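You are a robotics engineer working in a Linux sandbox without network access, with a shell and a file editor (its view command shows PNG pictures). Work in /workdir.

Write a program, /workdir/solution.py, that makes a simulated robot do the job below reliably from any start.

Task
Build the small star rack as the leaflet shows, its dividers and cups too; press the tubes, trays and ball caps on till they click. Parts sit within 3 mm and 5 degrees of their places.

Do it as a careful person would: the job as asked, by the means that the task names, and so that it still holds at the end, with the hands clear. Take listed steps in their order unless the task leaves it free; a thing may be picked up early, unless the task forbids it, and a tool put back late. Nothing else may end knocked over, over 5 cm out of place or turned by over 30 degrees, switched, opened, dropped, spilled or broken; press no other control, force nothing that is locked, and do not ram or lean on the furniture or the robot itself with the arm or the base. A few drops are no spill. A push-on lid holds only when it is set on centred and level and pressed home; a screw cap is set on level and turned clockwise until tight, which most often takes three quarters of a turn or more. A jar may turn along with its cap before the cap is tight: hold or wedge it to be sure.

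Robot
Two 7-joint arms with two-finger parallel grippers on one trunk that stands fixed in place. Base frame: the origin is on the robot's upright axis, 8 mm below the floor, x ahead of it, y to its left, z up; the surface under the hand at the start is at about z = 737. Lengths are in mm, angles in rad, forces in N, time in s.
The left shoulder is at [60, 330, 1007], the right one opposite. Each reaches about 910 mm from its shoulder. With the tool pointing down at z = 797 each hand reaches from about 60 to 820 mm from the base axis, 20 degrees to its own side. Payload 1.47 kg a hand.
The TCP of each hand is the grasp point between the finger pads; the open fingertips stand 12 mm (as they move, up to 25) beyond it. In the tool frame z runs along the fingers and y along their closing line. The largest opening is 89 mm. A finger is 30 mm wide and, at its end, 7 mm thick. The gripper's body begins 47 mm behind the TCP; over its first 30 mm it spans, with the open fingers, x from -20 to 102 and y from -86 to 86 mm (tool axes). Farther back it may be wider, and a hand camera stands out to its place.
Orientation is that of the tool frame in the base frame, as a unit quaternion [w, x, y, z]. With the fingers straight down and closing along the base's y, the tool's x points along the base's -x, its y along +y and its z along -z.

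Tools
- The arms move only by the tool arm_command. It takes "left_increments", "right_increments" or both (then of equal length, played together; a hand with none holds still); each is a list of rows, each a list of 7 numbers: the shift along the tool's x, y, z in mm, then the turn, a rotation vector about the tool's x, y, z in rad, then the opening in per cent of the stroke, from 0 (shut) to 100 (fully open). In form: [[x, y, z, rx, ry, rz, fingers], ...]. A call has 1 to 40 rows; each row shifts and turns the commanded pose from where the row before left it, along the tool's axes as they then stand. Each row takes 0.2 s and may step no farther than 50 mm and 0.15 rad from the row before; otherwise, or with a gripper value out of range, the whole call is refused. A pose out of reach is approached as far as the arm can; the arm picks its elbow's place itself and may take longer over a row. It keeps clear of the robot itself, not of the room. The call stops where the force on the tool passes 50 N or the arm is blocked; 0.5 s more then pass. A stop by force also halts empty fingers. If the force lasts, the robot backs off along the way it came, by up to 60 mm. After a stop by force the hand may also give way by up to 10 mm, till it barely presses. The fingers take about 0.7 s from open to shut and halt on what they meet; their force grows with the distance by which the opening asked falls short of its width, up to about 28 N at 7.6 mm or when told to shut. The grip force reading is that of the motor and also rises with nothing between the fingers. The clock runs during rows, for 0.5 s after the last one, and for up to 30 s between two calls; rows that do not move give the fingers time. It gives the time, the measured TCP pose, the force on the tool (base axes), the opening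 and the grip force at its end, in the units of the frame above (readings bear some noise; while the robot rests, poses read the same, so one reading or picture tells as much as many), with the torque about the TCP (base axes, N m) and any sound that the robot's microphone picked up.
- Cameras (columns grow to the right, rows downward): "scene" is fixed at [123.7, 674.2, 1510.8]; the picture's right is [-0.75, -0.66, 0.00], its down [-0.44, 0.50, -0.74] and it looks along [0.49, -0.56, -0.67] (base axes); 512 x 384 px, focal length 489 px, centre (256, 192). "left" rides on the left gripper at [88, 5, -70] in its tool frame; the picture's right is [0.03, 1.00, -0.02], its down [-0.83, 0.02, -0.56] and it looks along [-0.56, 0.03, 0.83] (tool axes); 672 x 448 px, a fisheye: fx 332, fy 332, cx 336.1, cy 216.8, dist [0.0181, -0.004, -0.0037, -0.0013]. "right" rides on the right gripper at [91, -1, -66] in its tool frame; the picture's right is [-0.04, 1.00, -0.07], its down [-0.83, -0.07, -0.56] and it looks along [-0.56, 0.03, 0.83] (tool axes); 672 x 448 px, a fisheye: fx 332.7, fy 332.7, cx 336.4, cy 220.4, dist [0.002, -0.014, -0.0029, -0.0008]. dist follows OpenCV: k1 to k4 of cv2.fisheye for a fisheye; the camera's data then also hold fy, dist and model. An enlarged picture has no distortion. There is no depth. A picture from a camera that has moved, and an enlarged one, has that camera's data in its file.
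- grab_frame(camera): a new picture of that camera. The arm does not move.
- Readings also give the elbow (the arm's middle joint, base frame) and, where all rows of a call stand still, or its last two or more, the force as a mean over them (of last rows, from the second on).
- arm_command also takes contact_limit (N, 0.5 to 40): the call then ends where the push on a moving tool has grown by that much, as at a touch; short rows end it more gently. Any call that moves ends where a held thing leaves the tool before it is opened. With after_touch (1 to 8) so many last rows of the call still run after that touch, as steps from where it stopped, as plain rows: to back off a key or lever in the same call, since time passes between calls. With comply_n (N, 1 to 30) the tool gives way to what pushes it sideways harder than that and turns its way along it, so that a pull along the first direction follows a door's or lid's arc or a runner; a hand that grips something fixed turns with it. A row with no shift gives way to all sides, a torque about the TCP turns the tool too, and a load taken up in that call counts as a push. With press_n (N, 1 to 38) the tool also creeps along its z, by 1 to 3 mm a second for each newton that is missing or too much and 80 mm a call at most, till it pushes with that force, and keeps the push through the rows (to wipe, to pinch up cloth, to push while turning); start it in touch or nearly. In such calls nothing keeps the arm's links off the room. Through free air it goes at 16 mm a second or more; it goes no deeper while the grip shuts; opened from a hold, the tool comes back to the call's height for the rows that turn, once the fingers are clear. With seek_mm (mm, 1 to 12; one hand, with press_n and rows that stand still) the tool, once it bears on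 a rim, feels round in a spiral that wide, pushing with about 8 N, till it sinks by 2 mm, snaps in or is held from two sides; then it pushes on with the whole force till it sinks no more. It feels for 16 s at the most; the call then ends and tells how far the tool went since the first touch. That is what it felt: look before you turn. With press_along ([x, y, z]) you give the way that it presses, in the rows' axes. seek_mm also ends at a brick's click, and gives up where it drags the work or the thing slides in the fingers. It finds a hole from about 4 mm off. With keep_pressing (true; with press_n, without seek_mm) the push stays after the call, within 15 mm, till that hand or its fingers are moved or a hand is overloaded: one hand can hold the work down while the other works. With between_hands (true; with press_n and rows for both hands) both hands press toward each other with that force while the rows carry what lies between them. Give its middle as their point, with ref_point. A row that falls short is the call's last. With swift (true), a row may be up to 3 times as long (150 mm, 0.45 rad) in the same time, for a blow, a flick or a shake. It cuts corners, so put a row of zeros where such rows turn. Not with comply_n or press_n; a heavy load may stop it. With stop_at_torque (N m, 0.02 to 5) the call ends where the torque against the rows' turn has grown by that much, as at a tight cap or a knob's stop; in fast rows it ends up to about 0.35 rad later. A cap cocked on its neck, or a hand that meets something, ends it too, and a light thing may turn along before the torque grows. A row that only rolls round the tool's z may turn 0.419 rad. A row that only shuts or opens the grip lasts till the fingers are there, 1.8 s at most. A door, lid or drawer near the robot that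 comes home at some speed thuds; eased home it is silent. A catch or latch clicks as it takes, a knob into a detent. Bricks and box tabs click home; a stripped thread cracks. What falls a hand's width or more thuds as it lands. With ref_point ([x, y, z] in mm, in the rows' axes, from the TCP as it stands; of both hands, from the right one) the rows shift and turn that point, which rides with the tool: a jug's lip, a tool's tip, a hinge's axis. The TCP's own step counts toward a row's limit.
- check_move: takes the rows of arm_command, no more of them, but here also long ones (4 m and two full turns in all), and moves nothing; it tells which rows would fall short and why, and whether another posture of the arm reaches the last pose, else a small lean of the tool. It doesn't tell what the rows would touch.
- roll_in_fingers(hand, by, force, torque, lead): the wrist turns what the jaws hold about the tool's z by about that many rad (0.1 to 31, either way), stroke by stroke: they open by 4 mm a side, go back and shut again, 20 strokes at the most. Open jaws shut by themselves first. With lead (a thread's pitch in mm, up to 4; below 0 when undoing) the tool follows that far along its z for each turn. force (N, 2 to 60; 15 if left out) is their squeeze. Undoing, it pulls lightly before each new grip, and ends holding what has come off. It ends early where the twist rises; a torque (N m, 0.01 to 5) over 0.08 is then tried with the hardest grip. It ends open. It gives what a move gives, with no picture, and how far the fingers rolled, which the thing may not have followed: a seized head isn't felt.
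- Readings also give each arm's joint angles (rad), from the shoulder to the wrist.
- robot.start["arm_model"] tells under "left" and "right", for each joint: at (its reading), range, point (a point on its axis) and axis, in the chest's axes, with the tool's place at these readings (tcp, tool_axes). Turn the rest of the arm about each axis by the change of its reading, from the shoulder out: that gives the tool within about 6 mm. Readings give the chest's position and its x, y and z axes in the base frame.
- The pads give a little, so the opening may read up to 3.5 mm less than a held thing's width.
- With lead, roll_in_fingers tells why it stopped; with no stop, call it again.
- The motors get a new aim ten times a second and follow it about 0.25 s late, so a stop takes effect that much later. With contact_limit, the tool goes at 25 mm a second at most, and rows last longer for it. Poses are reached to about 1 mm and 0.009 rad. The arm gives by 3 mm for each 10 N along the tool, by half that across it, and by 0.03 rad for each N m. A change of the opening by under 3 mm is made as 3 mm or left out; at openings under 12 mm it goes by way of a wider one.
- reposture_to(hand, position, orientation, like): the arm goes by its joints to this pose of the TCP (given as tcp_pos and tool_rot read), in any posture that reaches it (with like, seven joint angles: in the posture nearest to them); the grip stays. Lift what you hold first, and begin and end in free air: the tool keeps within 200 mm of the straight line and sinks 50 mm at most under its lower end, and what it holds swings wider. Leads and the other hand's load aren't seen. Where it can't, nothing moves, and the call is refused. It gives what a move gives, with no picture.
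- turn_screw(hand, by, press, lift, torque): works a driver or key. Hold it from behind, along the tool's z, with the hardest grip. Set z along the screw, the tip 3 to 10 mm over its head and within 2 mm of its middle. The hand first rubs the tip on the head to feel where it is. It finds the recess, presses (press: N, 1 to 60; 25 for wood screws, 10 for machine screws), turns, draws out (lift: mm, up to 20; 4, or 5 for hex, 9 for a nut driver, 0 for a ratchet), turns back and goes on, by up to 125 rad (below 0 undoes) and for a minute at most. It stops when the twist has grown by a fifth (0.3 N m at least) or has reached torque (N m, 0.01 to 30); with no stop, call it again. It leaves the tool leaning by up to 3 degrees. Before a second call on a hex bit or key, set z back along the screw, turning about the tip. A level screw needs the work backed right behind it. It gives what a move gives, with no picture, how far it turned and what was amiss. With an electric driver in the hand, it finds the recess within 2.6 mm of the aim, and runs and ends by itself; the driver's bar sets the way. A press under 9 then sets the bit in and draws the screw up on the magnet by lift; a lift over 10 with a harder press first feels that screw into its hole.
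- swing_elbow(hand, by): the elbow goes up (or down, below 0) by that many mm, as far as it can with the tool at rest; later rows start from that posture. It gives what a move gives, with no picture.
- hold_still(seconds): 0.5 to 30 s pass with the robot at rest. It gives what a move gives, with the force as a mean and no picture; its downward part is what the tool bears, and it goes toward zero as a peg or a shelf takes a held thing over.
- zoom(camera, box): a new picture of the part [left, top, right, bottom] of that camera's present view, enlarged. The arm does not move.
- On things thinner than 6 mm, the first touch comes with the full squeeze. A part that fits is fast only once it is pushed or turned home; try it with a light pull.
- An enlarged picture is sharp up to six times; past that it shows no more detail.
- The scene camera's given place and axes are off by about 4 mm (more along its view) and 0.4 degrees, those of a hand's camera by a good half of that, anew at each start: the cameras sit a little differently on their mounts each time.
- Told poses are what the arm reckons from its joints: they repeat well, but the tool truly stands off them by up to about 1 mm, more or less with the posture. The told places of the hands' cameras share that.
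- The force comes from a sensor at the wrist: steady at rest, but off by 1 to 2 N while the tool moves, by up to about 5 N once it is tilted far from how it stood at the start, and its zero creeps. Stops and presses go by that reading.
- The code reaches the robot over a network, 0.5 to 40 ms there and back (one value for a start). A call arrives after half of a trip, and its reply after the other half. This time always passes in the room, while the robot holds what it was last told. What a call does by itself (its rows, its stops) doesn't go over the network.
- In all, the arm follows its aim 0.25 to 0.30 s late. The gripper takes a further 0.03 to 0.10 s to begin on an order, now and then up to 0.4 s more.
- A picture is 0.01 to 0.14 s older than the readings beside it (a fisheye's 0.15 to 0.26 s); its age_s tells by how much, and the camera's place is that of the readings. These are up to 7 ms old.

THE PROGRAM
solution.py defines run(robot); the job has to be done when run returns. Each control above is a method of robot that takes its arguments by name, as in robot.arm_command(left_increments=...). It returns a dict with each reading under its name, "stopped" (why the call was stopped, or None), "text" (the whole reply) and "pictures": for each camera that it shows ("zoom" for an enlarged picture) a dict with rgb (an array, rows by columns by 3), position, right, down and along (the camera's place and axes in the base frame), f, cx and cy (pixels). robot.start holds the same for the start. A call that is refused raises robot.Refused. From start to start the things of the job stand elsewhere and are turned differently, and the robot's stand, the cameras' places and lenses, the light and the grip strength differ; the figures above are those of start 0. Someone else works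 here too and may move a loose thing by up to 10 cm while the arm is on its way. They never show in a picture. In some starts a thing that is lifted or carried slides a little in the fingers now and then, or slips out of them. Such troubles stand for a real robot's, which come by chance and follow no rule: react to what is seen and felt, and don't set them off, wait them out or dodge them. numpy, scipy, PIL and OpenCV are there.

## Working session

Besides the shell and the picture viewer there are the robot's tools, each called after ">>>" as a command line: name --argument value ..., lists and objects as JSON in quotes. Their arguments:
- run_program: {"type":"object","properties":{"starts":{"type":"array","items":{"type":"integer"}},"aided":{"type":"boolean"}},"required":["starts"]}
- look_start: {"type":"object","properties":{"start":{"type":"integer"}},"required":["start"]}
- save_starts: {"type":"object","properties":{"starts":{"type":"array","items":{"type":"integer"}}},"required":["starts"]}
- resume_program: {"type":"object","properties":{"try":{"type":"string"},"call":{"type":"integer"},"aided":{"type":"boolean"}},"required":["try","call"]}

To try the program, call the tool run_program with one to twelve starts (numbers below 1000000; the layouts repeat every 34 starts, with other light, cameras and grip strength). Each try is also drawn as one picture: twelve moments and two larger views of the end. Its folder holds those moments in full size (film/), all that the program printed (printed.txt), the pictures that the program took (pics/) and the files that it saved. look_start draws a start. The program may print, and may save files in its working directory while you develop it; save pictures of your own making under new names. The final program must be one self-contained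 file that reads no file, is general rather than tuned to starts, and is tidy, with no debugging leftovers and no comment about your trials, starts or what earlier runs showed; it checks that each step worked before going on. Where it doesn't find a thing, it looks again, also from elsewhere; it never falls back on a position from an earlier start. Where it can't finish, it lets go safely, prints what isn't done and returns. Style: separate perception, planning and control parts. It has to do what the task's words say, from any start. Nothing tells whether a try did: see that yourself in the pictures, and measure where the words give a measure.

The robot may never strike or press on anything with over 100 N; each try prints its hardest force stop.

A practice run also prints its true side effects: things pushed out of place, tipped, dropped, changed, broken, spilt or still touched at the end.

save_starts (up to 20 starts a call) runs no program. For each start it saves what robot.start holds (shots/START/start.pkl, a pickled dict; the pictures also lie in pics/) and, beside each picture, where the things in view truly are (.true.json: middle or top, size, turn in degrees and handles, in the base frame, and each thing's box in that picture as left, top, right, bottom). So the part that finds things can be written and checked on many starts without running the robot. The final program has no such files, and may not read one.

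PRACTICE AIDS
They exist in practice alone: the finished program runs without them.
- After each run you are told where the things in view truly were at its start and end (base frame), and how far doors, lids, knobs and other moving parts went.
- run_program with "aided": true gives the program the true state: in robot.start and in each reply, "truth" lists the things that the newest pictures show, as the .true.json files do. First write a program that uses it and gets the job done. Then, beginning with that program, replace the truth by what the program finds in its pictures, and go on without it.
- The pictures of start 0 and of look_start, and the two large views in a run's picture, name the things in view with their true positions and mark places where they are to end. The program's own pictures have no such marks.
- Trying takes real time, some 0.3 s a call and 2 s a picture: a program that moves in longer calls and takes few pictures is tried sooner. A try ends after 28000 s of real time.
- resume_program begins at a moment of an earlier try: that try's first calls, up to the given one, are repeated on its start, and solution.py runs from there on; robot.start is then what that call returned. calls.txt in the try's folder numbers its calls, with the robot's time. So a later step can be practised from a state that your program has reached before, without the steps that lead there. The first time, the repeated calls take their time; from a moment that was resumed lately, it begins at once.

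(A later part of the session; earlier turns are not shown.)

```bash
cd /workdir && tail -11 runs/038_start79/log.txt | cut -c1-200; sed -n '/^_run/,$p' dev/tap.py | head -40; cat src/10_geometry.py
```

```text
  File "solution.py", line 2975, in new
    if after: after(r, *a, **kw)
              ~~~~~^^^^^^^^^^^^^
  File "solution.py", line 3006, in <lambda>
    _wrap(Scene, 'find', _find0, lambda r, s, views, *a, **k: _log('find', _rec('find', views, board=s.board, parts=[(p.colour, p.kind, p.at, p.seat) for p in _T['parts']], args=a[1:], new=[(p.colour,
                                                                                                                                                                                                        
  File "solution.py", line 3006, in <genexpr>
    _wrap(Scene, 'find', _find0, lambda r, s, views, *a, **k: _log('find', _rec('find', views, board=s.board, parts=[(p.colour, p.kind, p.at, p.seat) for p in _T['parts']], args=a[1:], new=[(p.colour,
                                                                                                                                                                                                        
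TypeError: can't multiply sequence by non-int of type 'numpy.bool'

_run = run
import builtins
def print(*a, **k):
    if k.get('file') or not str(a[0]).startswith(('Step', 'Trying')): builtins.print(*a, **k)
    elif str(a[0]).startswith('Steps'): builtins.print(a[0][:40])
def run(robot):
    t0 = time.time()
    try: _run(_Tap(robot))
    except Exception: print(traceback.format_exc().splitlines()[-1][:150]); _log(traceback.format_exc())
    pickle.dump(dict(fits=_T['fits'], states=_T.get('states')), open('fits.pkl', 'wb')); print('wall %.0f sim %.0f cpu %.0f calls %d' % (time.time() - t0, _T['t'], time.process_time(), _T['n']))
import functools
import itertools
import math

import cv2
import numpy as np
from scipy import ndimage
from scipy.optimize import linear_sum_assignment
from scipy.spatial.transform import Rotation

# ======================================================================================
# GEOMETRY: poses are 4x4 matrices, lengths are in mm, angles in rad
# ======================================================================================

X, Y, Z = np.eye(3)
DEG = math.pi / 180


def pose(place=(0, 0, 0), axes=None):
    result = np.eye(4)
    result[:3, 3] = place
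    if axes is not None:
        result[:3, :3] = axes
    return result


def turn(vector):
    """Rotation matrix of a rotation vector."""
    return cv2.Rodrigues(np.array(vector, float))[0]


def turn_of(axes):
    """Rotation vector of a rotation matrix."""
    return Rotation.from_matrix(axes[:3, :3]).as_rotvec()


def level_pose(x, y, z, yaw=0.0):
    return pose((x, y, z), turn(Z * yaw))


def spins(count):
    """So many even turns about z."""
    return np.array([level_pose(0, 0, 0, 2 * math.pi * k / count) for k in range(count)])


def inverse(t):
    return pose(-t[:3, :3].T @ t[:3, 3], t[:3, :3].T)


def apply(t, points):
    return np.asarray(points, float) @ t[:3, :3].T + t[:3, 3]


def apply_each(poses, points):
    """The points as each of many poses places them: poses by points by 3."""
    return points @ poses[:, :3, :3].transpose(0, 2, 1) + poses[:, None, :3, 3]


def shifted(t, shift):
    result = np.array(t)
    result[..., :3, 3] += shift
    return result


def length(vectors):
    return np.sqrt(np.sum(np.square(vectors), axis=-1))


def unit(vectors):
    vectors = np.asarray(vectors, float)
    return vectors / np.maximum(length(vectors), 1e-9)[..., None]


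def angle_between(a, b):
    return math.atan2(length(np.cross(a, b)), float(np.dot(a, b)))


def swing(a, b):
    """The smallest rotation that takes direction a to direction b."""
    axis = np.cross(a, b)
    if length(axis) < 1e-9:
        axis = np.cross(a, X if abs(a[0]) < 0.9 else Y)
    return turn(unit(axis) * angle_between(a, b))


def yaw_of(t):
    return math.atan2(t[1, 0], t[0, 0])


def tilt_of(t):
    return angle_between(t[:3, 2], Z)


def wrap(angle, period=2 * math.pi):
    return (angle + period / 2) % period - period / 2


def between(a, b, share):
    """The pose that lies a share of the way from a to b."""
    return pose(a[:3, 3] + share * (b[:3, 3] - a[:3, 3]), a[:3, :3] @ turn(share * turn_of(a[:3, :3].T @ b[:3, :3])))


def gap_between(a, b):
    """Distance and angle between two poses."""
    return float(length(a[:3, 3] - b[:3, 3])), float(length(turn_of(a[:3, :3].T @ b[:3, :3])))


def grid(*ranges):
    return np.stack(np.meshgrid(*ranges, indexing="ij"), -1).reshape(-1, len(ranges))


def steps(reach, step):
    """Evenly spaced values from -reach to reach, with 0 among them."""
    count = math.ceil(reach / step - 1e-9)
    return np.linspace(-reach, reach, 2 * count + 1)


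class Shape:
    """Solids (boxes, rods and balls) for hiding and clearance, and edges for fitting to pictures."""

    def __init__(self):
        self.frames = np.zeros((0, 4, 4))
        self.halves = np.zeros((0, 3))
        self.rounds = np.zeros((0, 3), bool)
        self.points = np.zeros((0, 3))
        self.tangents = np.zeros((0, 3))
        self.flanks = []
        self.domes = []

    def solid(self, centre, half, round_axes=(0, 0, 0), axes=None):
        self.frames = np.concatenate([self.frames, [pose(centre, axes)]])
        self.halves = np.vstack([self.halves, half])
        self.rounds = np.vstack([self.rounds, np.array(round_axes, bool)])
        return self

    def box(self, xs, ys, zs):
        spans = np.array([xs, ys, zs], float)
        return self.solid(spans.mean(1), np.abs(spans[:, 1] - spans[:, 0]) / 2)

    def rod(self, x, y, zs, radius, outlined=True):
        if outlined:
            self.flanks.append((np.array([x, y, zs[0]], float), np.array([x, y, zs[1]], float), radius))
        return self.solid((x, y, np.mean(zs)), (radius, radius, abs(zs[1] - zs[0]) / 2), (1, 1, 0))

    def ball(self, centre, radius):
        self.domes.append((np.array(centre, float), radius))
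        return self.solid(centre, [radius] * 3, (1, 1, 1))

    def edge(self, corners, closed=False, spacing=1.0):
        corners = np.array(corners, float)
        ends = np.roll(corners, -1, 0) if closed else corners[1:]
        for a, b in zip(corners, ends):
            count = max(1, round(length(b - a) / spacing))
            shares = (np.arange(count) + 0.5) / count
            self.points = np.vstack([self.points, a + shares[:, None] * (b - a)])
            self.tangents = np.vstack([self.tangents, np.tile(unit(b - a), (count, 1))])
        return self

    def ring(self, x, y, z, radius, count=40):
        angles = np.arange(count) * 2 * math.pi / count
        outward = np.outer(np.cos(angles), X) + np.outer(np.sin(angles), Y)
        self.points = np.vstack([self.points, (x, y, z) + radius * outward])
        self.tangents = np.vstack([self.tangents, np.cross(Z, outward)])
        return self

    def add_solids(self, other, at):
        self.frames = np.concatenate([self.frames, at @ other.frames])
        self.halves = np.vstack([self.halves, other.halves])
        self.rounds = np.vstack([self.rounds, other.rounds])
        return self

    def add(self, other, at):
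        self.add_solids(other, at)
        self.points = np.vstack([self.points, apply(at, other.points)])
        self.tangents = np.vstack([self.tangents, other.tangents @ at[:3, :3].T])
        self.flanks += [(apply(at, a), apply(at, b), radius) for a, b, radius in other.flanks]
        self.domes += [(apply(at, centre), radius) for centre, radius in other.domes]
        return self

    def distance(self, points):
        """Signed distance of each point from the nearest solid."""
        local = (points[None] - self.frames[:, None, :3, 3]) @ self.frames[:, :3, :3]
        rounds = self.rounds[:, None]
        radial = length(local * rounds)[..., None] - self.halves[:, None, :1]
        excess = np.where(rounds, np.where(X > 0, radial, -np.inf), np.abs(local) - self.halves[:, None])
        return (length(np.maximum(excess, 0)) + np.minimum(excess.max(-1), 0)).min(0)

    def hides(self, points, eye, grow=-0.12):
        """Whether a solid, grown by that much, lies between each point and the eye."""
        hidden = np.zeros(len(points), bool)
        if not len(self.frames) or not len(points):
            return hidden
        centres = self.frames[:, :3, 3] - eye
        radii = length(self.halves + max(grow, 0))
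        along = centres @ unit(points - eye).T
        passes = (along > -radii[:, None]) & (along ** 2 > (np.sum(centres ** 2, 1) - radii ** 2)[:, None])
        solids, rays = np.nonzero(passes)
        frames, rounds = self.frames[solids], self.rounds[solids]
        start = np.einsum("ni,nij->nj", points[rays] - frames[:, :3, 3], frames[:, :3, :3])
        way = np.einsum("ni,nij->nj", eye - points[rays], frames[:, :3, :3])
        way[np.abs(way) < 1e-9] = 1e-9
        halves = np.maximum(self.halves[solids] + grow, 0.01)
        near, far = (-halves - start) / way, (halves - start) / way
        enter, leave = np.minimum(near, far).max(-1), np.maximum(near, far).min(-1)
        start, way = start * rounds, way * rounds
        a, b = (way * way).sum(-1) + 1e-12, (start * way).sum(-1)
        square = b * b - a * ((start * start).sum(-1) - halves[:, 0] ** 2)
        root = np.sqrt(np.maximum(square, 0))
        enter, leave = np.maximum(enter, (-b - root) / a), np.minimum(leave, (-b + root) / a)
        hidden[rays[(square > 0) & (np.maximum(enter, 0) < np.minimum(leave, 1))]] = True
        return hidden

    def outline(self, eye):
        """Points and tangents of all edges, with the contours of round solids as seen from the eye."""
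        points, tangents = [self.points], [self.tangents]
        for a, b, radius in self.flanks:
            axis = unit(b - a)
            across = eye - a - axis * np.dot(eye - a, axis)
            ratio = radius / max(length(across), 1e-9)
            if ratio < 0.9:
                count = max(2, round(length(b - a)))
                line = a + np.outer((np.arange(count) + 0.5) / count, b - a) + radius * ratio * unit(across)
                side = radius * math.sqrt(1 - ratio ** 2) * np.cross(axis, unit(across))
                points += [line + side, line - side]
                tangents.append(np.tile(axis, (2 * count, 1)))
        for centre, radius in self.domes:
            ratio = min(radius / length(eye - centre), 0.9)
            rim = Shape().ring(0, 0, radius * ratio, radius * math.sqrt(1 - ratio ** 2), 64)
            axes = swing(Z, unit(eye - centre))
            points.append(centre + rim.points @ axes.T)
            tangents.append(rim.tangents @ axes.T)
        return np.vstack(points), np.vstack(tangents)

    def skin(self, spacing):
        """Points spread over the surface of every solid."""
        points = []
        for frame, half, rounds in zip(self.frames, self.halves, self.rounds):
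            local = grid(*[np.linspace(-1, 1, max(2 + r, math.ceil(2 * h / spacing) + 1)) for h, r in zip(half, rounds)])
            local = local[np.abs(local).max(1) > 0.999]
            if rounds.any():
                local[:, rounds] = unit(local[:, rounds]) * np.abs(local[:, rounds]).max(1)[:, None]
            points.append(apply(frame, local * half))
        return np.vstack(points)
```

```bash
cd /workdir && grep -o ".\{20\}p.doubtful.\{10\}" dev/tap.py; sed -i "s/\* *p\.doubtful/* bool(p.doubtful)/g" dev/tap.py; grep -o ".\{20\}p.doubtful.\{10\}" dev/tap.py; ./mk; rm -rf tmp/src_039; cp -r src tmp/src_039
```

```text
(p.at) / DEG, '?' * p.doubtful) for p in
) / DEG, '?' * bool(p.doubtful)) for p i
```

>>> run_program --starts '[48,35,37,41,46,49,50,51,53]'

```text
start 48: the program ran to its end; ended at 1305 s after 931 calls; force stops 0; side effects: none; picture: runs/039_start48/film.png
truly, at the start (base frame, mm): pink star tray middle [524.0, 76.0, 762.0], turned 3.0 degrees; purple divider middle [359.0, 98.0, 754.0], turned -174.0 degrees; purple divider middle [293.0, 100.0, 754.0], turned -171.0 degrees; purple divider middle [371.0, -73.0, 754.0], turned -33.0 degrees; purple divider middle [310.0, -76.0, 754.0], turned -175.0 degrees; purple hanging cup middle [319.0, 232.0, 755.0], turned -98.0 degrees; purple hanging cup middle [376.0, -350.0, 755.0], turned 132.0 degrees; yellow star tray middle [530.0, 336.0, 762.0], turned -154.0 degrees; orange star tray middle [634.0, -271.0, 758.0], turned 57.0 degrees; white tube middle [384.0, 233.0, 767.0], turned 6.0 degrees; white tube middle [378.0, 356.0, 767.0], turned -21.0 degrees; white tube middle [380.0, 285.0, 767.0], turned -126.0 degrees; white tube middle [412.0, -261.0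, 767.0], turned -112.0 degrees; blue tube middle [441.0, -161.0, 767.0], turned -17.0 degrees; blue tube middle [438.0, -191.0, 767.0], turned 117.0 degrees; blue tube middle [361.0, 330.0, 767.0], turned 49.0 degrees
truly, at the end (base frame, mm): pink star tray middle [509.0, -2.0, 762.0], turned 82.0 degrees; purple divider middle [504.0, -42.0, 770.0], turned 82.0 degrees; purple divider middle [509.0, -2.0, 982.0], turned 82.0 degrees; purple divider middle [514.0, 38.0, 770.0], turned -98.0 degrees; purple divider middle [509.0, -3.0, 876.0], turned 82.0 degrees; purple hanging cup middle [522.0, 102.0, 972.0], turned 82.0 degrees; purple hanging cup middle [495.0, -107.0, 972.0], turned -98.0 degrees; yellow star tray middle [509.0, -2.0, 868.0], turned 82.0 degrees; orange star tray middle [509.0, -2.0, 975.0], turned 82.0 degrees; white tube middle [462.0, 93.0, 815.0], turned -7.0 degrees; white tube middle [580.0, 76.0, 815.0], turned -35.0 degrees; white tube middle [437.0, -81.0, 815.0], turned -171.0 degrees; white tube middle [556.0, -98.0, 815.0], turned -96.0 degrees; blue tube middle [462.0, 93.0, 921.0], turned -2.0 degrees; blue tube middle [437.0, -81.0, 921.0], turned 145.0 degrees; blue tube middle [581.0, 76.0, 921.0], turned 94.0 degrees
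The rack is built.
wall 2004 sim 1305 cpu 142 calls 931

start 35: the program ran to its end; ended at 1274 s after 903 calls; force stops 0; side effects: none; picture: runs/039_start35/film.png
truly, at the start (base frame, mm): pink star tray middle [578.0, 114.0, 760.0], turned 132.0 degrees; purple divider middle [345.0, 175.0, 751.0], turned -159.0 degrees; purple divider middle [314.0, 188.0, 751.0], turned -173.0 degrees; purple divider middle [383.0, 46.0, 751.0], turned -12.0 degrees; purple divider middle [327.0, 31.0, 751.0], turned 157.0 degrees; purple hanging cup middle [312.0, 434.0, 753.0], turned -66.0 degrees; purple hanging cup middle [378.0, -210.0, 753.0], turned 135.0 degrees; yellow star tray middle [516.0, 456.0, 760.0], turned 84.0 degrees; orange star tray middle [621.0, -220.0, 756.0], turned 139.0 degrees; white tube middle [420.0, -75.0, 765.0], turned 23.0 degrees; white tube middle [375.0, 312.0, 765.0], turned 146.0 degrees; white tube middle [463.0, -173.0, 765.0], turned 89.0 degrees; white tube middle [421.0, -115.0, 765.0], turned -70.0 degrees; blue tube middle [368.0, 403.0, 765.0], turned 36.0 degrees; blue tube middle [358.0, 482.0, 765.0], turned 158.0 degrees; blue tube middle [357.0, 376.0, 765.0], turned -19.0 degrees
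truly, at the end (base frame, mm): pink star tray middle [529.0, 64.0, 760.0], turned 83.0 degrees; purple divider middle [529.0, 63.0, 873.0], turned -97.0 degrees; purple divider middle [529.0, 64.0, 980.0], turned 83.0 degrees; purple divider middle [524.0, 23.0, 767.0], turned 83.0 degrees; purple divider middle [534.0, 103.0, 767.0], turned 83.0 degrees; purple hanging cup middle [542.0, 168.0, 969.0], turned 83.0 degrees; purple hanging cup middle [515.0, -41.0, 969.0], turned -97.0 degrees; yellow star tray middle [529.0, 64.0, 866.0], turned 83.0 degrees; orange star tray middle [529.0, 64.0, 972.0], turned 83.0 degrees; white tube middle [600.0, 143.0, 813.0], turned 67.0 degrees; white tube middle [458.0, -16.0, 813.0], turned 108.0 degrees; white tube middle [481.0, 159.0, 813.0], turned 119.0 degrees; white tube middle [577.0, -31.0, 813.0], turned -39.0 degrees; blue tube middle [599.0, 143.0, 919.0], turned 23.0 degrees; blue tube middle [480.0, 159.0, 919.0], turned 113.0 degrees; blue tube middle [458.0, -16.0, 919.0], turned -94.0 degrees
The rack is built.
wall 2021 sim 1274 cpu 143 calls 901

start 37: the program ran to its end; ended at 1230 s after 888 calls; force stops 0; side effects: none; picture: runs/039_start37/film.png
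truly, at the start (base frame, mm): pink star tray middle [605.0, 15.0, 759.0], turned -79.0 degrees; purple divider middle [418.0, 99.0, 750.0], turned -156.0 degrees; purple divider middle [379.0, 96.0, 750.0], turned -179.0 degrees; purple divider middle [419.0, -29.0, 750.0], turned 29.0 degrees; purple divider middle [373.0, -52.0, 750.0], turned -178.0 degrees; purple hanging cup middle [381.0, 335.0, 752.0], turned -161.0 degrees; purple hanging cup middle [431.0, -333.0, 752.0], turned -5.0 degrees; yellow star tray middle [644.0, -236.0, 755.0], turned 160.0 degrees; orange star tray middle [582.0, 318.0, 759.0], turned 94.0 degrees; white tube middle [451.0, -226.0, 764.0], turned -70.0 degrees; white tube middle [431.0, 281.0, 764.0], turned -77.0 degrees; white tube middle [435.0, 368.0, 764.0], turned 4.0 degrees; white tube middle [482.0, -172.0, 764.0], turned 152.0 degrees; blue tube middle [453.0, -286.0, 764.0], turned 117.0 degrees; blue tube middle [463.0, 232.0, 764.0], turned -56.0 degrees; blue tube middle [463.0, 309.0, 764.0], turned 135.0 degrees
truly, at the end (base frame, mm): pink star tray middle [543.0, -12.0, 759.0], turned -88.0 degrees; purple divider middle [542.0, 28.0, 766.0], turned -88.0 degrees; purple divider middle [542.0, -12.0, 979.0], turned 92.0 degrees; purple divider middle [545.0, -52.0, 766.0], turned 92.0 degrees; purple divider middle [543.0, -12.0, 872.0], turned -88.0 degrees; purple hanging cup middle [540.0, 93.0, 968.0], turned 92.0 degrees; purple hanging cup middle [547.0, -117.0, 968.0], turned -88.0 degrees; yellow star tray middle [543.0, -12.0, 865.0], turned -88.0 degrees; orange star tray middle [543.0, -12.0, 971.0], turned 92.0 degrees; white tube middle [606.0, -98.0, 812.0], turned -56.0 degrees; white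 tube middle [480.0, 74.0, 812.0], turned -107.0 degrees; white tube middle [600.0, 78.0, 812.0], turned -37.0 degrees; white tube middle [486.0, -102.0, 812.0], turned 152.0 degrees; blue tube middle [606.0, -98.0, 918.0], turned 132.0 degrees; blue tube middle [600.0, 78.0, 918.0], turned -70.0 degrees; blue tube middle [480.0, 74.0, 918.0], turned 106.0 degrees
The rack is built.
wall 1943 sim 1230 cpu 159 calls 888

start 41: the program ran to its end; ended at 1296 s after 977 calls; force stops 0; side effects: none; picture: runs/039_start41/film.png
truly, at the start (base frame, mm): pink star tray middle [554.0, -228.0, 773.0], turned 162.0 degrees; purple divider middle [426.0, -94.0, 765.0], turned -27.0 degrees; purple divider middle [397.0, -69.0, 765.0], turned 173.0 degrees; purple divider middle [430.0, -224.0, 765.0], turned 173.0 degrees; purple divider middle [364.0, -233.0, 765.0], turned -5.0 degrees; purple hanging cup middle [416.0, 172.0, 766.0], turned -6.0 degrees; purple hanging cup middle [363.0, -416.0, 766.0], turned -66.0 degrees; yellow star tray middle [632.0, 73.0, 773.0], turned -11.0 degrees; orange star tray middle [620.0, -445.0, 773.0], turned 74.0 degrees; white tube middle [439.0, -466.0, 778.0], turned -143.0 degrees; white tube middle [519.0, 122.0, 778.0], turned 126.0 degrees; white tube middle [460.0, -335.0, 778.0], turned -161.0 degrees; white tube middle [503.0, 195.0, 778.0], turned -3.0 degrees; blue tube middle [412.0, -499.0, 778.0], turned 24.0 degrees; blue tube middle [487.0, 74.0, 778.0], turned -17.0 degrees; blue tube middle [468.0, -386.0, 778.0], turned -56.0 degrees
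truly, at the end (base frame, mm): pink star tray middle [547.0, -116.0, 773.0], turned 82.0 degrees; purple divider middle [541.0, -156.0, 781.0], turned -98.0 degrees; purple divider middle [547.0, -116.0, 993.0], turned -98.0 degrees; purple divider middle [552.0, -76.0, 781.0], turned -98.0 degrees; purple divider middle [547.0, -116.0, 887.0], turned -98.0 degrees; purple hanging cup middle [562.0, -11.0, 983.0], turned 82.0 degrees; purple hanging cup middle [533.0, -220.0, 983.0], turned -98.0 degrees; yellow star tray middle [547.0, -116.0, 879.0], turned -98.0 degrees; orange star tray middle [547.0, -116.0, 986.0], turned 82.0 degrees; white tube middle [618.0, -37.0, 826.0], turned -103.0 degrees; white tube middle [594.0, -211.0, 826.0], turned 95.0 degrees; white tube middle [475.0, -194.0, 826.0], turned -40.0 degrees; white tube middle [499.0, -20.0, 826.0], turned -19.0 degrees; blue tube middle [475.0, -194.0, 932.0], turned 70.0 degrees; blue tube middle [618.0, -37.0, 932.0], turned -2.0 degrees; blue tube middle [499.0, -20.0, 932.0], turned -11.0 degrees
The rack is built.
wall 2043 sim 1296 cpu 146 calls 977

start 46: the program ran to its end; ended at 1114 s after 809 calls; force stops 0; side effects: none; picture: runs/039_start46/film.png
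truly, at the start (base frame, mm): pink star tray middle [570.0, 30.0, 770.0], turned -118.0 degrees; purple divider middle [399.0, 81.0, 761.0], turned -179.0 degrees; purple divider middle [360.0, 63.0, 761.0], turned 178.0 degrees; purple divider middle [400.0, -69.0, 761.0], turned -180.0 degrees; purple divider middle [350.0, -69.0, 761.0], turned -180.0 degrees; purple hanging cup middle [369.0, 296.0, 763.0], turned 179.0 degrees; purple hanging cup middle [348.0, -365.0, 763.0], turned 38.0 degrees; yellow star tray middle [587.0, -202.0, 770.0], turned 165.0 degrees; orange star tray middle [575.0, 284.0, 770.0], turned -83.0 degrees; white tube middle [440.0, 237.0, 775.0], turned 106.0 degrees; white tube middle [422.0, -208.0, 775.0], turned 86.0 degrees; white tube middle [443.0, 288.0, 775.0], turned -37.0 degrees; white tube middle [417.0, -253.0, 775.0], turned -120.0 degrees; blue tube middle [420.0, -348.0, 775.0], turned -126.0 degrees; blue tube middle [436.0, 339.0, 775.0], turned -106.0 degrees; blue tube middle [419.0, -299.0, 775.0], turned -113.0 degrees
truly, at the end (base frame, mm): pink star tray middle [515.0, 4.0, 770.0], turned -90.0 degrees; purple divider middle [515.0, -36.0, 777.0], turned -89.0 degrees; purple divider middle [516.0, 4.0, 990.0], turned -90.0 degrees; purple divider middle [515.0, 44.0, 777.0], turned -90.0 degrees; purple divider middle [516.0, 4.0, 884.0], turned -89.0 degrees; purple hanging cup middle [516.0, 109.0, 980.0], turned 90.0 degrees; purple hanging cup middle [517.0, -101.0, 980.0], turned -90.0 degrees; yellow star tray middle [515.0, 4.0, 876.0], turned -89.0 degrees; orange star tray middle [515.0, 4.0, 982.0], turned -90.0 degrees; white tube middle [575.0, 92.0, 823.0], turned 91.0 degrees; white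 tube middle [455.0, 92.0, 823.0], turned 101.0 degrees; white tube middle [456.0, -84.0, 823.0], turned -68.0 degrees; white tube middle [576.0, -84.0, 823.0], turned -105.0 degrees; blue tube middle [456.0, -85.0, 929.0], turned -96.0 degrees; blue tube middle [575.0, 93.0, 929.0], turned -136.0 degrees; blue tube middle [576.0, -83.0, 929.0], turned -98.0 degrees
The rack is built.
wall 1751 sim 1114 cpu 128 calls 809

start 49: the program ran to its end; ended at 1160 s after 835 calls; force stops 0; side effects: none; picture: runs/039_start49/film.png
truly, at the start (base frame, mm): pink star tray middle [572.0, 57.0, 774.0], turned -156.0 degrees; purple divider middle [441.0, 44.0, 766.0], turned -160.0 degrees; purple divider middle [391.0, 45.0, 766.0], turned -167.0 degrees; purple divider middle [460.0, -110.0, 766.0], turned -169.0 degrees; purple divider middle [420.0, -90.0, 766.0], turned 179.0 degrees; purple hanging cup middle [383.0, 301.0, 767.0], turned 165.0 degrees; purple hanging cup middle [434.0, -314.0, 767.0], turned 13.0 degrees; yellow star tray middle [589.0, 351.0, 771.0], turned 91.0 degrees; orange star tray middle [702.0, -278.0, 774.0], turned -22.0 degrees; white tube middle [525.0, -219.0, 779.0], turned 162.0 degrees; white tube middle [560.0, -293.0, 779.0], turned 156.0 degrees; white tube middle [469.0, 261.0, 779.0], turned -146.0 degrees; white tube middle [469.0, 351.0, 779.0], turned -77.0 degrees; blue tube middle [462.0, 176.0, 779.0], turned 108.0 degrees; blue tube middle [521.0, -250.0, 779.0], turned 48.0 degrees; blue tube middle [473.0, 216.0, 779.0], turned -132.0 degrees
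truly, at the end (base frame, mm): pink star tray middle [565.0, -6.0, 774.0], turned -83.0 degrees; purple divider middle [561.0, 34.0, 782.0], turned -83.0 degrees; purple divider middle [566.0, -6.0, 888.0], turned -84.0 degrees; purple divider middle [571.0, -46.0, 782.0], turned -83.0 degrees; purple divider middle [566.0, -6.0, 994.0], turned 97.0 degrees; purple hanging cup middle [554.0, 99.0, 984.0], turned 97.0 degrees; purple hanging cup middle [579.0, -110.0, 984.0], turned -83.0 degrees; yellow star tray middle [565.0, -6.0, 881.0], turned 97.0 degrees; orange star tray middle [565.0, -6.0, 987.0], turned 97.0 degrees; white tube middle [635.0, -86.0, 827.0], turned -168.0 degrees; white tube middle [516.0, -100.0, 827.0], turned 170.0 degrees; white tube middle [496.0, 74.0, 827.0], turned -160.0 degrees; white tube middle [615.0, 88.0, 827.0], turned -107.0 degrees; blue tube middle [615.0, 88.0, 934.0], turned 108.0 degrees; blue tube middle [516.0, -100.0, 934.0], turned 64.0 degrees; blue tube middle [496.0, 74.0, 934.0], turned -147.0 degrees
The rack is built.
wall 1871 sim 1160 cpu 134 calls 835

start 50: the program ran to its end; ended at 1149 s after 864 calls; force stops 0; side effects: none; picture: runs/039_start50/film.png
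truly, at the start (base frame, mm): pink star tray middle [478.0, 32.0, 759.0], turned -91.0 degrees; purple divider middle [355.0, 108.0, 750.0], turned -143.0 degrees; purple divider middle [298.0, 99.0, 750.0], turned -180.0 degrees; purple divider middle [335.0, -50.0, 750.0], turned 4.0 degrees; purple divider middle [298.0, -51.0, 750.0], turned -180.0 degrees; purple hanging cup middle [457.0, 241.0, 752.0], turned 13.0 degrees; purple hanging cup middle [274.0, -352.0, 752.0], turned -150.0 degrees; yellow star tray middle [545.0, 340.0, 755.0], turned 122.0 degrees; orange star tray middle [574.0, -213.0, 755.0], turned -169.0 degrees; white tube middle [392.0, -234.0, 764.0], turned 36.0 degrees; white tube middle [380.0, -284.0, 764.0], turned -159.0 degrees; white tube middle [381.0, 334.0, 764.0], turned 90.0 degrees; white tube middle [368.0, 363.0, 764.0], turned 108.0 degrees; blue tube middle [370.0, -192.0, 764.0], turned -60.0 degrees; blue tube middle [368.0, 200.0, 764.0], turned 82.0 degrees; blue tube middle [402.0, 255.0, 764.0], turned 129.0 degrees
truly, at the end (base frame, mm): pink star tray middle [484.0, 30.0, 759.0], turned -91.0 degrees; purple divider middle [484.0, -10.0, 766.0], turned -91.0 degrees; purple divider middle [484.0, 30.0, 979.0], turned 89.0 degrees; purple divider middle [486.0, 70.0, 766.0], turned 89.0 degrees; purple divider middle [485.0, 30.0, 873.0], turned -91.0 degrees; purple hanging cup middle [487.0, 135.0, 969.0], turned 89.0 degrees; purple hanging cup middle [484.0, -75.0, 969.0], turned -91.0 degrees; yellow star tray middle [484.0, 30.0, 865.0], turned 89.0 degrees; orange star tray middle [484.0, 30.0, 971.0], turned -91.0 degrees; white tube middle [543.0, -59.0, 812.0], turned 66.0 degrees; white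 tube middle [423.0, -57.0, 812.0], turned -145.0 degrees; white tube middle [426.0, 119.0, 812.0], turned 75.0 degrees; white tube middle [546.0, 117.0, 812.0], turned 78.0 degrees; blue tube middle [423.0, -57.0, 918.0], turned -176.0 degrees; blue tube middle [546.0, 117.0, 918.0], turned 66.0 degrees; blue tube middle [426.0, 119.0, 918.0], turned 113.0 degrees
The rack is built.
wall 1828 sim 1149 cpu 120 calls 864

start 51: the program ran to its end; ended at 1133 s after 797 calls; force stops 0; side effects: none; picture: runs/039_start51/film.png
truly, at the start (base frame, mm): pink star tray middle [659.0, -124.0, 768.0], turned 25.0 degrees; purple divider middle [453.0, -23.0, 759.0], turned 176.0 degrees; purple divider middle [389.0, -35.0, 759.0], turned 179.0 degrees; purple divider middle [427.0, -148.0, 759.0], turned -178.0 degrees; purple divider middle [393.0, -162.0, 759.0], turned 176.0 degrees; purple hanging cup middle [427.0, 238.0, 761.0], turned 89.0 degrees; purple hanging cup middle [366.0, -484.0, 761.0], turned 127.0 degrees; yellow star tray middle [619.0, 169.0, 768.0], turned 85.0 degrees; orange star tray middle [622.0, -452.0, 764.0], turned 34.0 degrees; white tube middle [461.0, -312.0, 773.0], turned -177.0 degrees; white tube middle [515.0, 163.0, 773.0], turned -82.0 degrees; white tube middle [446.0, -439.0, 773.0], turned 42.0 degrees; white tube middle [457.0, -407.0, 773.0], turned 2.0 degrees; blue tube middle [480.0, -275.0, 773.0], turned 38.0 degrees; blue tube middle [500.0, 211.0, 773.0], turned 4.0 degrees; blue tube middle [514.0, 267.0, 773.0], turned -178.0 degrees
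truly, at the end (base frame, mm): pink star tray middle [555.0, -32.0, 768.0], turned 87.0 degrees; purple divider middle [557.0, 8.0, 775.0], turned 87.0 degrees; purple divider middle [554.0, -32.0, 882.0], turned -94.0 degrees; purple divider middle [552.0, -72.0, 775.0], turned -93.0 degrees; purple divider middle [555.0, -32.0, 988.0], turned -94.0 degrees; purple hanging cup middle [562.0, 73.0, 978.0], turned 86.0 degrees; purple hanging cup middle [548.0, -137.0, 978.0], turned -94.0 degrees; yellow star tray middle [555.0, -32.0, 874.0], turned 86.0 degrees; orange star tray middle [555.0, -32.0, 980.0], turned 86.0 degrees; white tube middle [609.0, -123.0, 821.0], turned -162.0 degrees; white tube middle [620.0, 52.0, 821.0], turned -112.0 degrees; white tube middle [500.0, 59.0, 821.0], turned 103.0 degrees; white tube middle [489.0, -116.0, 821.0], turned 32.0 degrees; blue tube middle [609.0, -124.0, 927.0], turned 53.0 degrees; blue tube middle [500.0, 60.0, 927.0], turned -11.0 degrees; blue tube middle [489.0, -116.0, 927.0], turned -134.0 degrees
The rack is built.
wall 1716 sim 1133 cpu 135 calls 797

start 53: the program ran to its end; ended at 1126 s after 804 calls; force stops 0; side effects: none; picture: runs/039_start53/film.png
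truly, at the start (base frame, mm): pink star tray middle [683.0, -33.0, 770.0], turned 8.0 degrees; purple divider middle [515.0, 89.0, 761.0], turned 175.0 degrees; purple divider middle [465.0, 93.0, 761.0], turned 175.0 degrees; purple divider middle [502.0, -61.0, 761.0], turned 175.0 degrees; purple divider middle [473.0, -45.0, 761.0], turned 166.0 degrees; purple hanging cup middle [492.0, 345.0, 763.0], turned 173.0 degrees; purple hanging cup middle [410.0, -337.0, 763.0], turned -84.0 degrees; yellow star tray middle [709.0, 209.0, 770.0], turned 98.0 degrees; orange star tray middle [737.0, -242.0, 766.0], turned -71.0 degrees; white tube middle [515.0, -255.0, 775.0], turned 58.0 degrees; white tube middle [543.0, -264.0, 775.0], turned 174.0 degrees; white tube middle [562.0, 237.0, 775.0], turned 161.0 degrees; white tube middle [598.0, 345.0, 775.0], turned 83.0 degrees; blue tube middle [503.0, -194.0, 775.0], turned -81.0 degrees; blue tube middle [538.0, 206.0, 775.0], turned 107.0 degrees; blue tube middle [590.0, 298.0, 775.0], turned -142.0 degrees
truly, at the end (base frame, mm): pink star tray middle [609.0, -10.0, 770.0], turned 84.0 degrees; purple divider middle [613.0, 30.0, 777.0], turned 84.0 degrees; purple divider middle [608.0, -10.0, 884.0], turned 84.0 degrees; purple divider middle [604.0, -49.0, 777.0], turned -96.0 degrees; purple divider middle [609.0, -10.0, 990.0], turned 84.0 degrees; purple hanging cup middle [619.0, 95.0, 980.0], turned 84.0 degrees; purple hanging cup middle [599.0, -115.0, 980.0], turned -96.0 degrees; yellow star tray middle [609.0, -10.0, 876.0], turned 84.0 degrees; orange star tray middle [609.0, -10.0, 982.0], turned -96.0 degrees; white tube middle [540.0, -91.0, 823.0], turned 72.0 degrees; white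 tube middle [659.0, -104.0, 823.0], turned 98.0 degrees; white tube middle [678.0, 71.0, 823.0], turned 112.0 degrees; blue tube middle [659.0, -104.0, 929.0], turned -174.0 degrees; blue tube middle [558.0, 84.0, 929.0], turned 87.0 degrees; blue tube middle [678.0, 71.0, 929.0], turned 156.0 degrees; blue tube middle [540.0, -91.0, 929.0], turned 115.0 degrees
The rack is built.
wall 1758 sim 1126 cpu 129 calls 804
```

```bash
cd /workdir; ./st 39; ls runs/039_start48/film | head -20; grep -h RECOVER runs/039_*/log.txt | cut -d' ' -f4- | sort | uniq -c
```

```text
35 uu 1tr:(Rcap)DD 2di:s. 2di:s1 3tu:s.P! 3tu:s.P! 3tu:s.P! 3tu:s.P! 4tr:s.P! 5di:s. 6tu:s.P! 6tu:s.P! 6tu:s.P! 6tu:s.P! 7tr:s.P! 8di:s28s31s31s32s31s30s. 9ca:s.P! 9ca:(Rcap)Ds.P! 9ca:(Rcap)Ds.P! 9ca:(Rcap)Dus.P! 10cu:s. 10cu:s.
37 u 1tr:(Rcap)fDD 2di:s2 2di:s. 3tu:us.P! 3tu:us.P! 3tu:s.P! 3tu:s11s.P! 4tr:s.P! 5di:s. 6tu:s.P! 6tu:s.P! 6tu:s11s11s11s.P! 6tu:s.P! 7tr:s.P! 8di:s. 9ca:<X754> 9ca:s.P! 9ca:(Rcap)Ds.P! 9ca:[thud]<X938> 9ca:(Rcap)D<X991> 9ca:s.P! 9ca:(Rcap)Ds8s.P! 10cu:s. 10cu:s.
41 u 1tr:<X95> 1tr:D 2di:s. 2di:s2 3tu:s10s.P! 3tu:<X258> 3tu:fs12s11s.P! 3tu:s11s.P! 3tu:(Rtub)D(Rtub)Ds11s.P! 4tr:s.P! 5di:[thud]<X549> 5di:s. 6tu:(Rdiv)s.P! 6tu:s.P! 6tu:s9s10s11s10s.P! 6tu:s.P! 7tr:s.P! 8di:Hs. 9ca:us7s7s7s.P! 9ca:s.P! 9ca:s.P! 9ca:s.P! 10cu:s. 10cu:s.{s0.77 1.7 3.0}
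46 u 1tr:u<X109> 1tr:D 2di:s. 2di:<X193> 2di:s. 3tu:s.P! 3tu:s.P! 3tu:s.P! 3tu:s.P! 4tr:s.P! 5di:s. 6tu:s.P! 6tu:s.P! 6tu:s.P! 6tu:s.P! 7tr:s.P! 8di:s. 9ca:s7s.P! 9ca:s.P! 9ca:s.P! 9ca:(Rcap)<X910> 9ca:(Rcap)Dus.P! 10cu:s. 10cu:s.
48 u 1tr:(Rcap)DD 2di:s2 2di:s1 3tu:s.P! 3tu:s.P! 3tu:s.P! 3tu:s.P! 4tr:s.P! 5di:<X451> 5di:s. 6tu:s.P! 6tu:s.P! 6tu:s11s10s12s9s.P! 6tu:s.P! 7tr:<X712> 7tr:s.P! 8di:s. 9ca:s.P! 9ca:s.P! 9ca:(Rcap)Ds.P! 9ca:(Rcap)Ds.P! 10cu:[thud]<X1207> 10cu:us3 10cu:s.{s0.69 1.8 2.8}
49 u 1tr:uD 2di:s. 2di:s2 3tu:s.P! 3tu:s.P! 3tu:s.P! 3tu:s11s.P! 4tr:s.P! 5di:s. 6tu:s11s10s12s10s.P! 6tu:s.P! 6tu:s.P! 6tu:s.P! 7tr:s.P! 8di:s2 9ca:s.P! 9ca:(Rcap)Ds.P! 9ca:(Rcap)Ds.P! 9ca:(Rcap)Ds.P! 10cu:s3 10cu:s.
50 u 1tr: 2di:s. 2di:s. 3tu:(Rcap)Ds.P! 3tu:s.P! 3tu:s.P! 3tu:s11s11s12s.P! 4tr:s2P! 5di:s31s32s31s1 6tu:s11s.P! 6tu:<X539> 6tu:s.P! 6tu:s.P! 6tu:(Rtub)Ds.P! 7tr:s.P! 8di:s. 9ca:s.P! 9ca:s.P! 9ca:s.P! 9ca:(Rcap)Ds.P! 10cu:s. 10cu:s2
51  1tr:uD 2di:s. 2di:s. 3tu:s.P! 3tu:s.P! 3tu:s.P! 3tu:s.P! 4tr:s.P! 5di:s30s. 6tu:s.P! 6tu:s.P! 6tu:s.P! 6tu:s.P! 7tr:s.P! 8di:s. 9ca:s.P! 9ca:s.P! 9ca:(Rcap)<X829> 9ca:(Rcap)D[thud]<X895> 9ca:s.P! 9ca:(Rcap)<X991> 9ca:s.Pu! 10cu:s. 10cu:s.
53 uu 1tr:D 2di:s. 2di:s. 3tu:s.P! 3tu:s.P! 3tu:s.P! 3tu:s10s.P! 4tr:s.P! 5di:s. 6tu:s.P! 6tu:s.P! 6tu:s.P! 6tu:s!1. 7tr:s.P! 8di:s. 9ca:s.P! 9ca:(Rcap)Ds.P! 9ca:s.P! 9ca:(Rcap)Ds.P! 10cu:s4 10cu:s.
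00_0s.png
01_40s.png
02_106s.png
03_151s.png
04_216s.png
05_299s.png
06_466s.png
07_639s.png
08_837s.png
09_979s.png
10_1146s.png
11_1305s.png
      1 #45 RECOVER the pink tray does not lie as it seemed to
      1 RECOVER the blue tube is not in the right hand
      1 RECOVER the orange tray is not in the right hand
      1 RECOVER the pink tray does not lie as it seemed to
      2 RECOVER the purple divider is not in the left hand
      1 RECOVER the purple divider is not in the right hand
      2 RECOVER the white cap is not in the left hand
      5 RECOVER the white cap is not in the right hand
      1 RECOVER the white tube is not in the right hand
      1 the purple cup is not in the right hand
```

View /workdir/runs/039_start48/film.png

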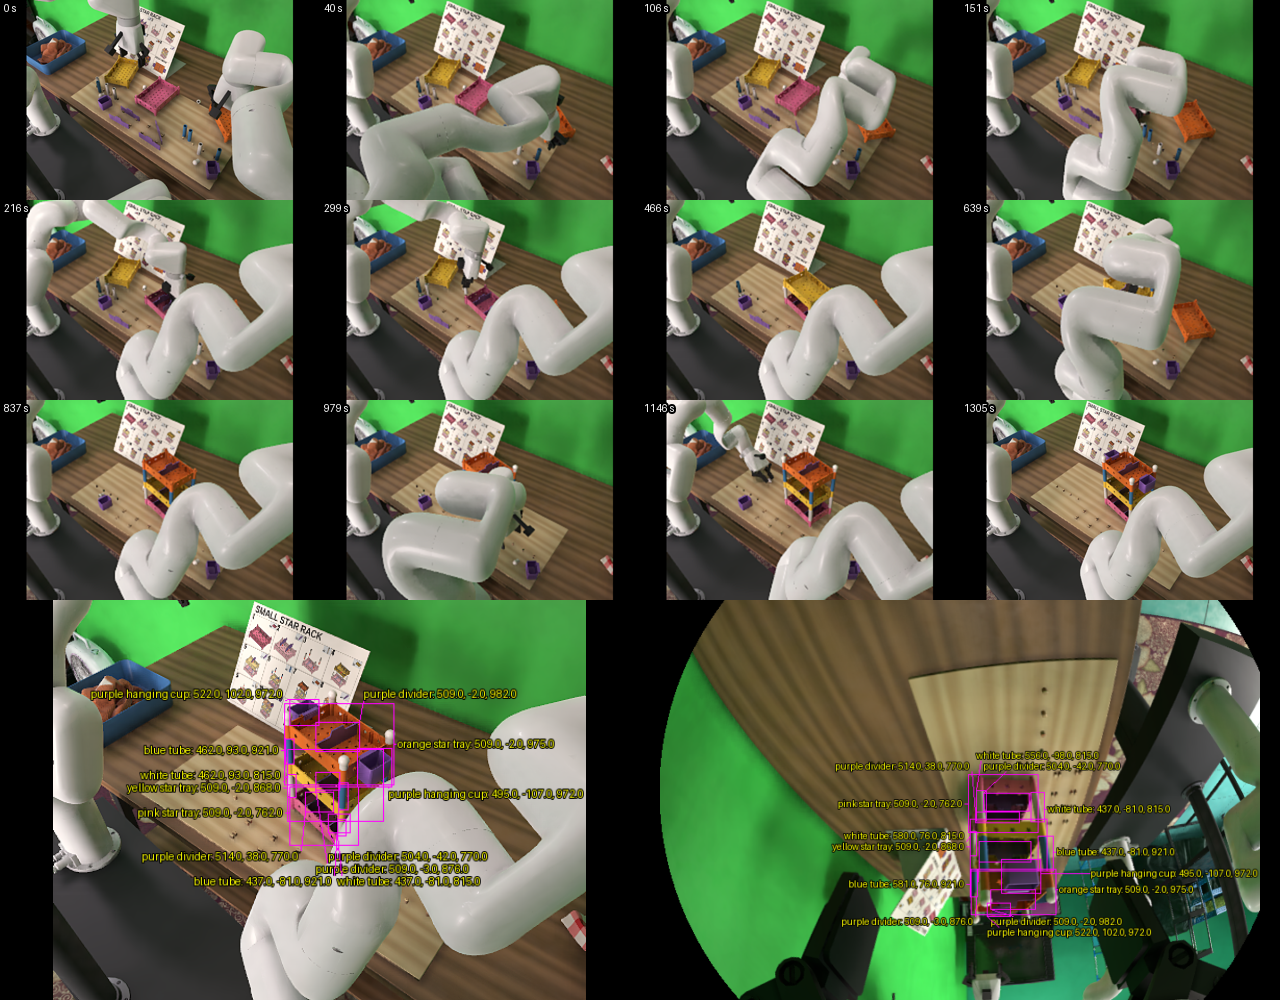

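```bash
cd /workdir && ls runs/039_start35 | grep -v '^v' | tr '\n' ' '; grep -n "STEP 8" runs/039_start35/log.txt; awk '/STEP 8/{f=1} /STEP 9/{f=0} f' runs/039_start35/log.txt | sed -n '10,70p' | cut -c1-150
```

```text
calls.txt film film.png fits.pkl log.txt pics printed.txt solution.py 474: 666.4 #496 == STEP 8 purple divider cpu 66
 678.4 #504    go l 1 [314.  186.9 839.4] tilt 14 spin -82 err [0.3 0.2 0.9] r[-0.3 -0.1 -0.1] q3 0.4
 682.2 #505    feel l 5.0 left 0.0 off [-0.7  0.1  0.4] r[ 0.1  0.2 -0.3] F [-0.3  0.1  0. ]
 683.1 #506    opening 0 -> 3.2 F [1.1 0.1 0. ]
 684.5 #507    feel l 5 left 0.0 off [-0.8  0.4  0.6] r[ 0.2  0.1 -0. ] F [-0.2 -0.1 -0.2]
 686.9 #508    go l 8 [313.3 186.5 850.3] tilt 15 spin -82 err [-0.4 -0.2  0.9] r[ 0.1  0.  -0. ] q3 0.4
 686.9 #509    held divider f91 s0.97 n122 moved [-0.8 -0.1  0.6] r[-0.1 -0.  -0. ]
 686.9 #509  SEAT
 691.5 #511    go l 18 [ 528.3   63.4 1047.1] tilt 15 spin 173 err [-0.2 -0.   0.4] r[ 0.4 -0.2  0. ] q3 0.2
 691.5 #512    rack f92 True s0.91 moved [ 0.3  1.2 -2.3] r[-0.1  0.2  0.1] tilt 0.24
 691.5 #512    held divider f93 s0.93 n125 moved [ 1.1 -0.  -0.2] r[-0.3 -1.9 -0.1]
 691.5 #513    register True s0.73 [-1.2  0.4 -0.3]
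 691.5 #513    held divider f94 s0.77 n558 moved [-1.   0.1  3.5] r[-0.9  1.3 -0.5]
 696.8 #519    settle 6 [-0.3  0.1 -0.1] r[ 0.1 -0.1 -0.1]
 698.9 #520    feel l 4.0 left 28.4 off [-0.1 -0.2 28.4] r[ 0.1 -0.1 -0.1] F [ 0.2 -0.1 -0.3]
 700.5 #521    go l 4 [ 529.1   64.2 1048.8] tilt 13 spin 172 err [-0.1 -0.5  0.8] r[ 0. -0. -0.] q3 0.2
 700.5 #522    rack f95 True s0.87 moved [-0.8  0.8  0.3] r[ 0.  -0.  -0.3] tilt 0.22
 700.5 #522    held divider f96 s0.97 n171 moved [-0.2 -0.1 -0.3] r[-0.  -0.9  0.1]
 700.5 #523    register True s0.75 [-1.3  0.4 -0. ]
 700.5 #523    held divider f97 s0.80 n558 moved [0.2 0.  0.2] r[ 0.  -0.6 -0.1]
 704.1 #527    settle 4 [-0.2 -0.1  1. ] r[0.5 0.2 0.2]
 706.1 #528    feel l 4.0 left 30.7 off [-0.1  0.3 30.7] r[0.4 0.3 0.2] F [-0.1 -0.1 -0.3]
 707.7 #529    go l 4 [ 528.1   65.7 1049.1] tilt 14 spin 172 err [0.  0.3 0.6] r[-0.3 -0.1  0. ] q3 0.2
 707.7 #530    rack f98 True s0.87 moved [-0.5  0.2 -0.3] r[ 0.  0. -0.] tilt 0.23
 707.7 #530    held divider f99 s0.98 n171 moved [-0.3 -0.1 -0.4] r[-0.  -0.4  0.2]
 707.7 #531    register True s0.74 [-1.2 -0.2 -0.2]
 707.7 #531    held divider f100 s0.77 n561 moved [-0.1  0.   0. ] r[ 0.1 -0.  -0. ]
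 710.5 #534    settle 3 [0.2 0.2 2.3] r[ 0.   0.  -0.2]
 712.6 #535    feel l 4.0 left 31.2 off [ 0.  -0.  31.2] r[-0.3 -0.1  0.3] F [-0.7  0.3  0.5]
 714.0 #536    go l 3 [ 528.6   65.6 1047.9] tilt 14 spin 172 err [-0.7 -0.  -0.3] r[-0.3 -0.2  0.5] q3 0.2
 714.0 #537    rack f101 True s0.89 moved [-0.  -0.1  0.2] r[-0.1 -0.   0. ] tilt 0.24
 714.0 #537    held divider f102 s0.97 n172 moved [-0.2 -0.1 -0.1] r[-0.1  1.7  0.2]
 714.0 #538    register True s0.72 [-1.4 -0.1  0. ]
 714.0 #538    held divider f103 s0.79 n561 moved [-0.1 -0.1  0. ] r[-0.   0.   0.1]
 720.0 #545    settle 7 [-0.4 -0.3 -1.1] r[ 0.2  0.2 -0.4]
 721.6 #546    feel l 4.0 left 31.7 off [ 0.6 -0.5 31.7] r[ 0.1  0.1 -0.4] F [ 0.8 -0.3  0.2]
 723.0 #547    go l 3 [ 526.4   65.5 1049.1] tilt 14 spin 172 err [ 0.2 -0.1  0.7] r[-0.1 -0.  -0.1] q3 0.2
 723.0 #548    rack f104 True s0.91 moved [-0.2  0.1  0.1] r[0. 0. 0.] tilt 0.26
 723.0 #548    held divider f105 s0.98 n171 moved [-0.2 -0.  -0.4] r[-0.1 -0.5 -0. ]
 723.0 #549    register True s0.70 [-1.4  0.  -0. ]
 723.0 #549    held divider f106 s0.77 n559 moved [ 0.1  0.1 -0. ] r[ 0.  -0.  -0.2]
 726.8 #553    settle 4 [-0.1 -0.2  1.6] r[-0.2 -0.1 -0.2]
 728.9 #554    feel l 4.0 left 30.8 off [-0.   0.1 30.8] r[ 0.3  0.1 -0.2] F [ 1.1  0.  -0.4]
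 730.5 #555    go l 4 [ 527.1   64.8 1048.4] tilt 13 spin 172 err [-0.3  0.1  0. ] r[ 0.3  0.3 -0.1] q3 0.2
 730.5 #556    rack f107 True s0.88 moved [-0.  -0.1 -0. ] r[ 0. -0. -0.] tilt 0.25
 730.5 #556    held divider f108 s0.98 n171 moved [-0.3 -0.1 -0.4] r[-0.1 -0.4  0.1]
 730.5 #557    register True s0.70 [-1.5 -0.6  0.1]
 730.5 #557    held divider f109 s0.78 n560 moved [-0.1 -0.   0.1] r[-0. -0.  0.]
 736.4 #564    settle 7 [0.4 0.9 0. ] r[0.1 0.2 0.3]
 738.5 #565    feel l 4.0 left 29.9 off [ 0.3  0.4 29.9] r[-0.2 -0.1 -0.2] F [ 0.2 -0.1  0.5]
 740.1 #566    go l 4 [ 527.6   67.3 1048. ] tilt 14 spin 172 err [-0.3  0.1 -0.5] r[-0.3 -0.4 -0.4] q3 0.2
 740.1 #567    rack f110 True s0.89 moved [-0.1  0.   0. ] r[0. 0. 0.] tilt 0.25
 740.1 #567    held divider f111 s0.98 n171 moved [-0.3 -0.1 -0.5] r[-0.1 -0.4  0.1]
 740.1 #568    register True s0.73 [-1.9  0.1 -0.1]
 740.1 #568    held divider f112 s0.81 n557 moved [-0.3 -0.1 -0.1] r[-0.  -0.   0.1]
 746.1 #575    settle 7 [-0.7 -0.1  0.1] r[-0.2 -0.1  0.2]
 751.7 #576    feel l 4.0 left 0.0 off [0.6 0.1 1.9] r[ 0.3 -0.1 -0.2] F [-0.1 -0.1  0. ]
 752.6 #577    opening 14.1 -> 14.0 F [0.  0.1 0. ]
 755.4 #579    go l 5 [ 528.6   65.7 1039. ] tilt 14 spin 172 err [0.8 0.1 1.8] r[ 0.5 -0.1 -0.2] q3 0.2
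 755.4 #579  FINISH
 755.4 #580    rack f113 True s0.86 moved [-0.1  0.8 -0.2] r[ 0.1 -0.  -0.5] tilt 0.22
 755.4 #581    register True s0.73 [-1.3 -1.  -0.3]
```

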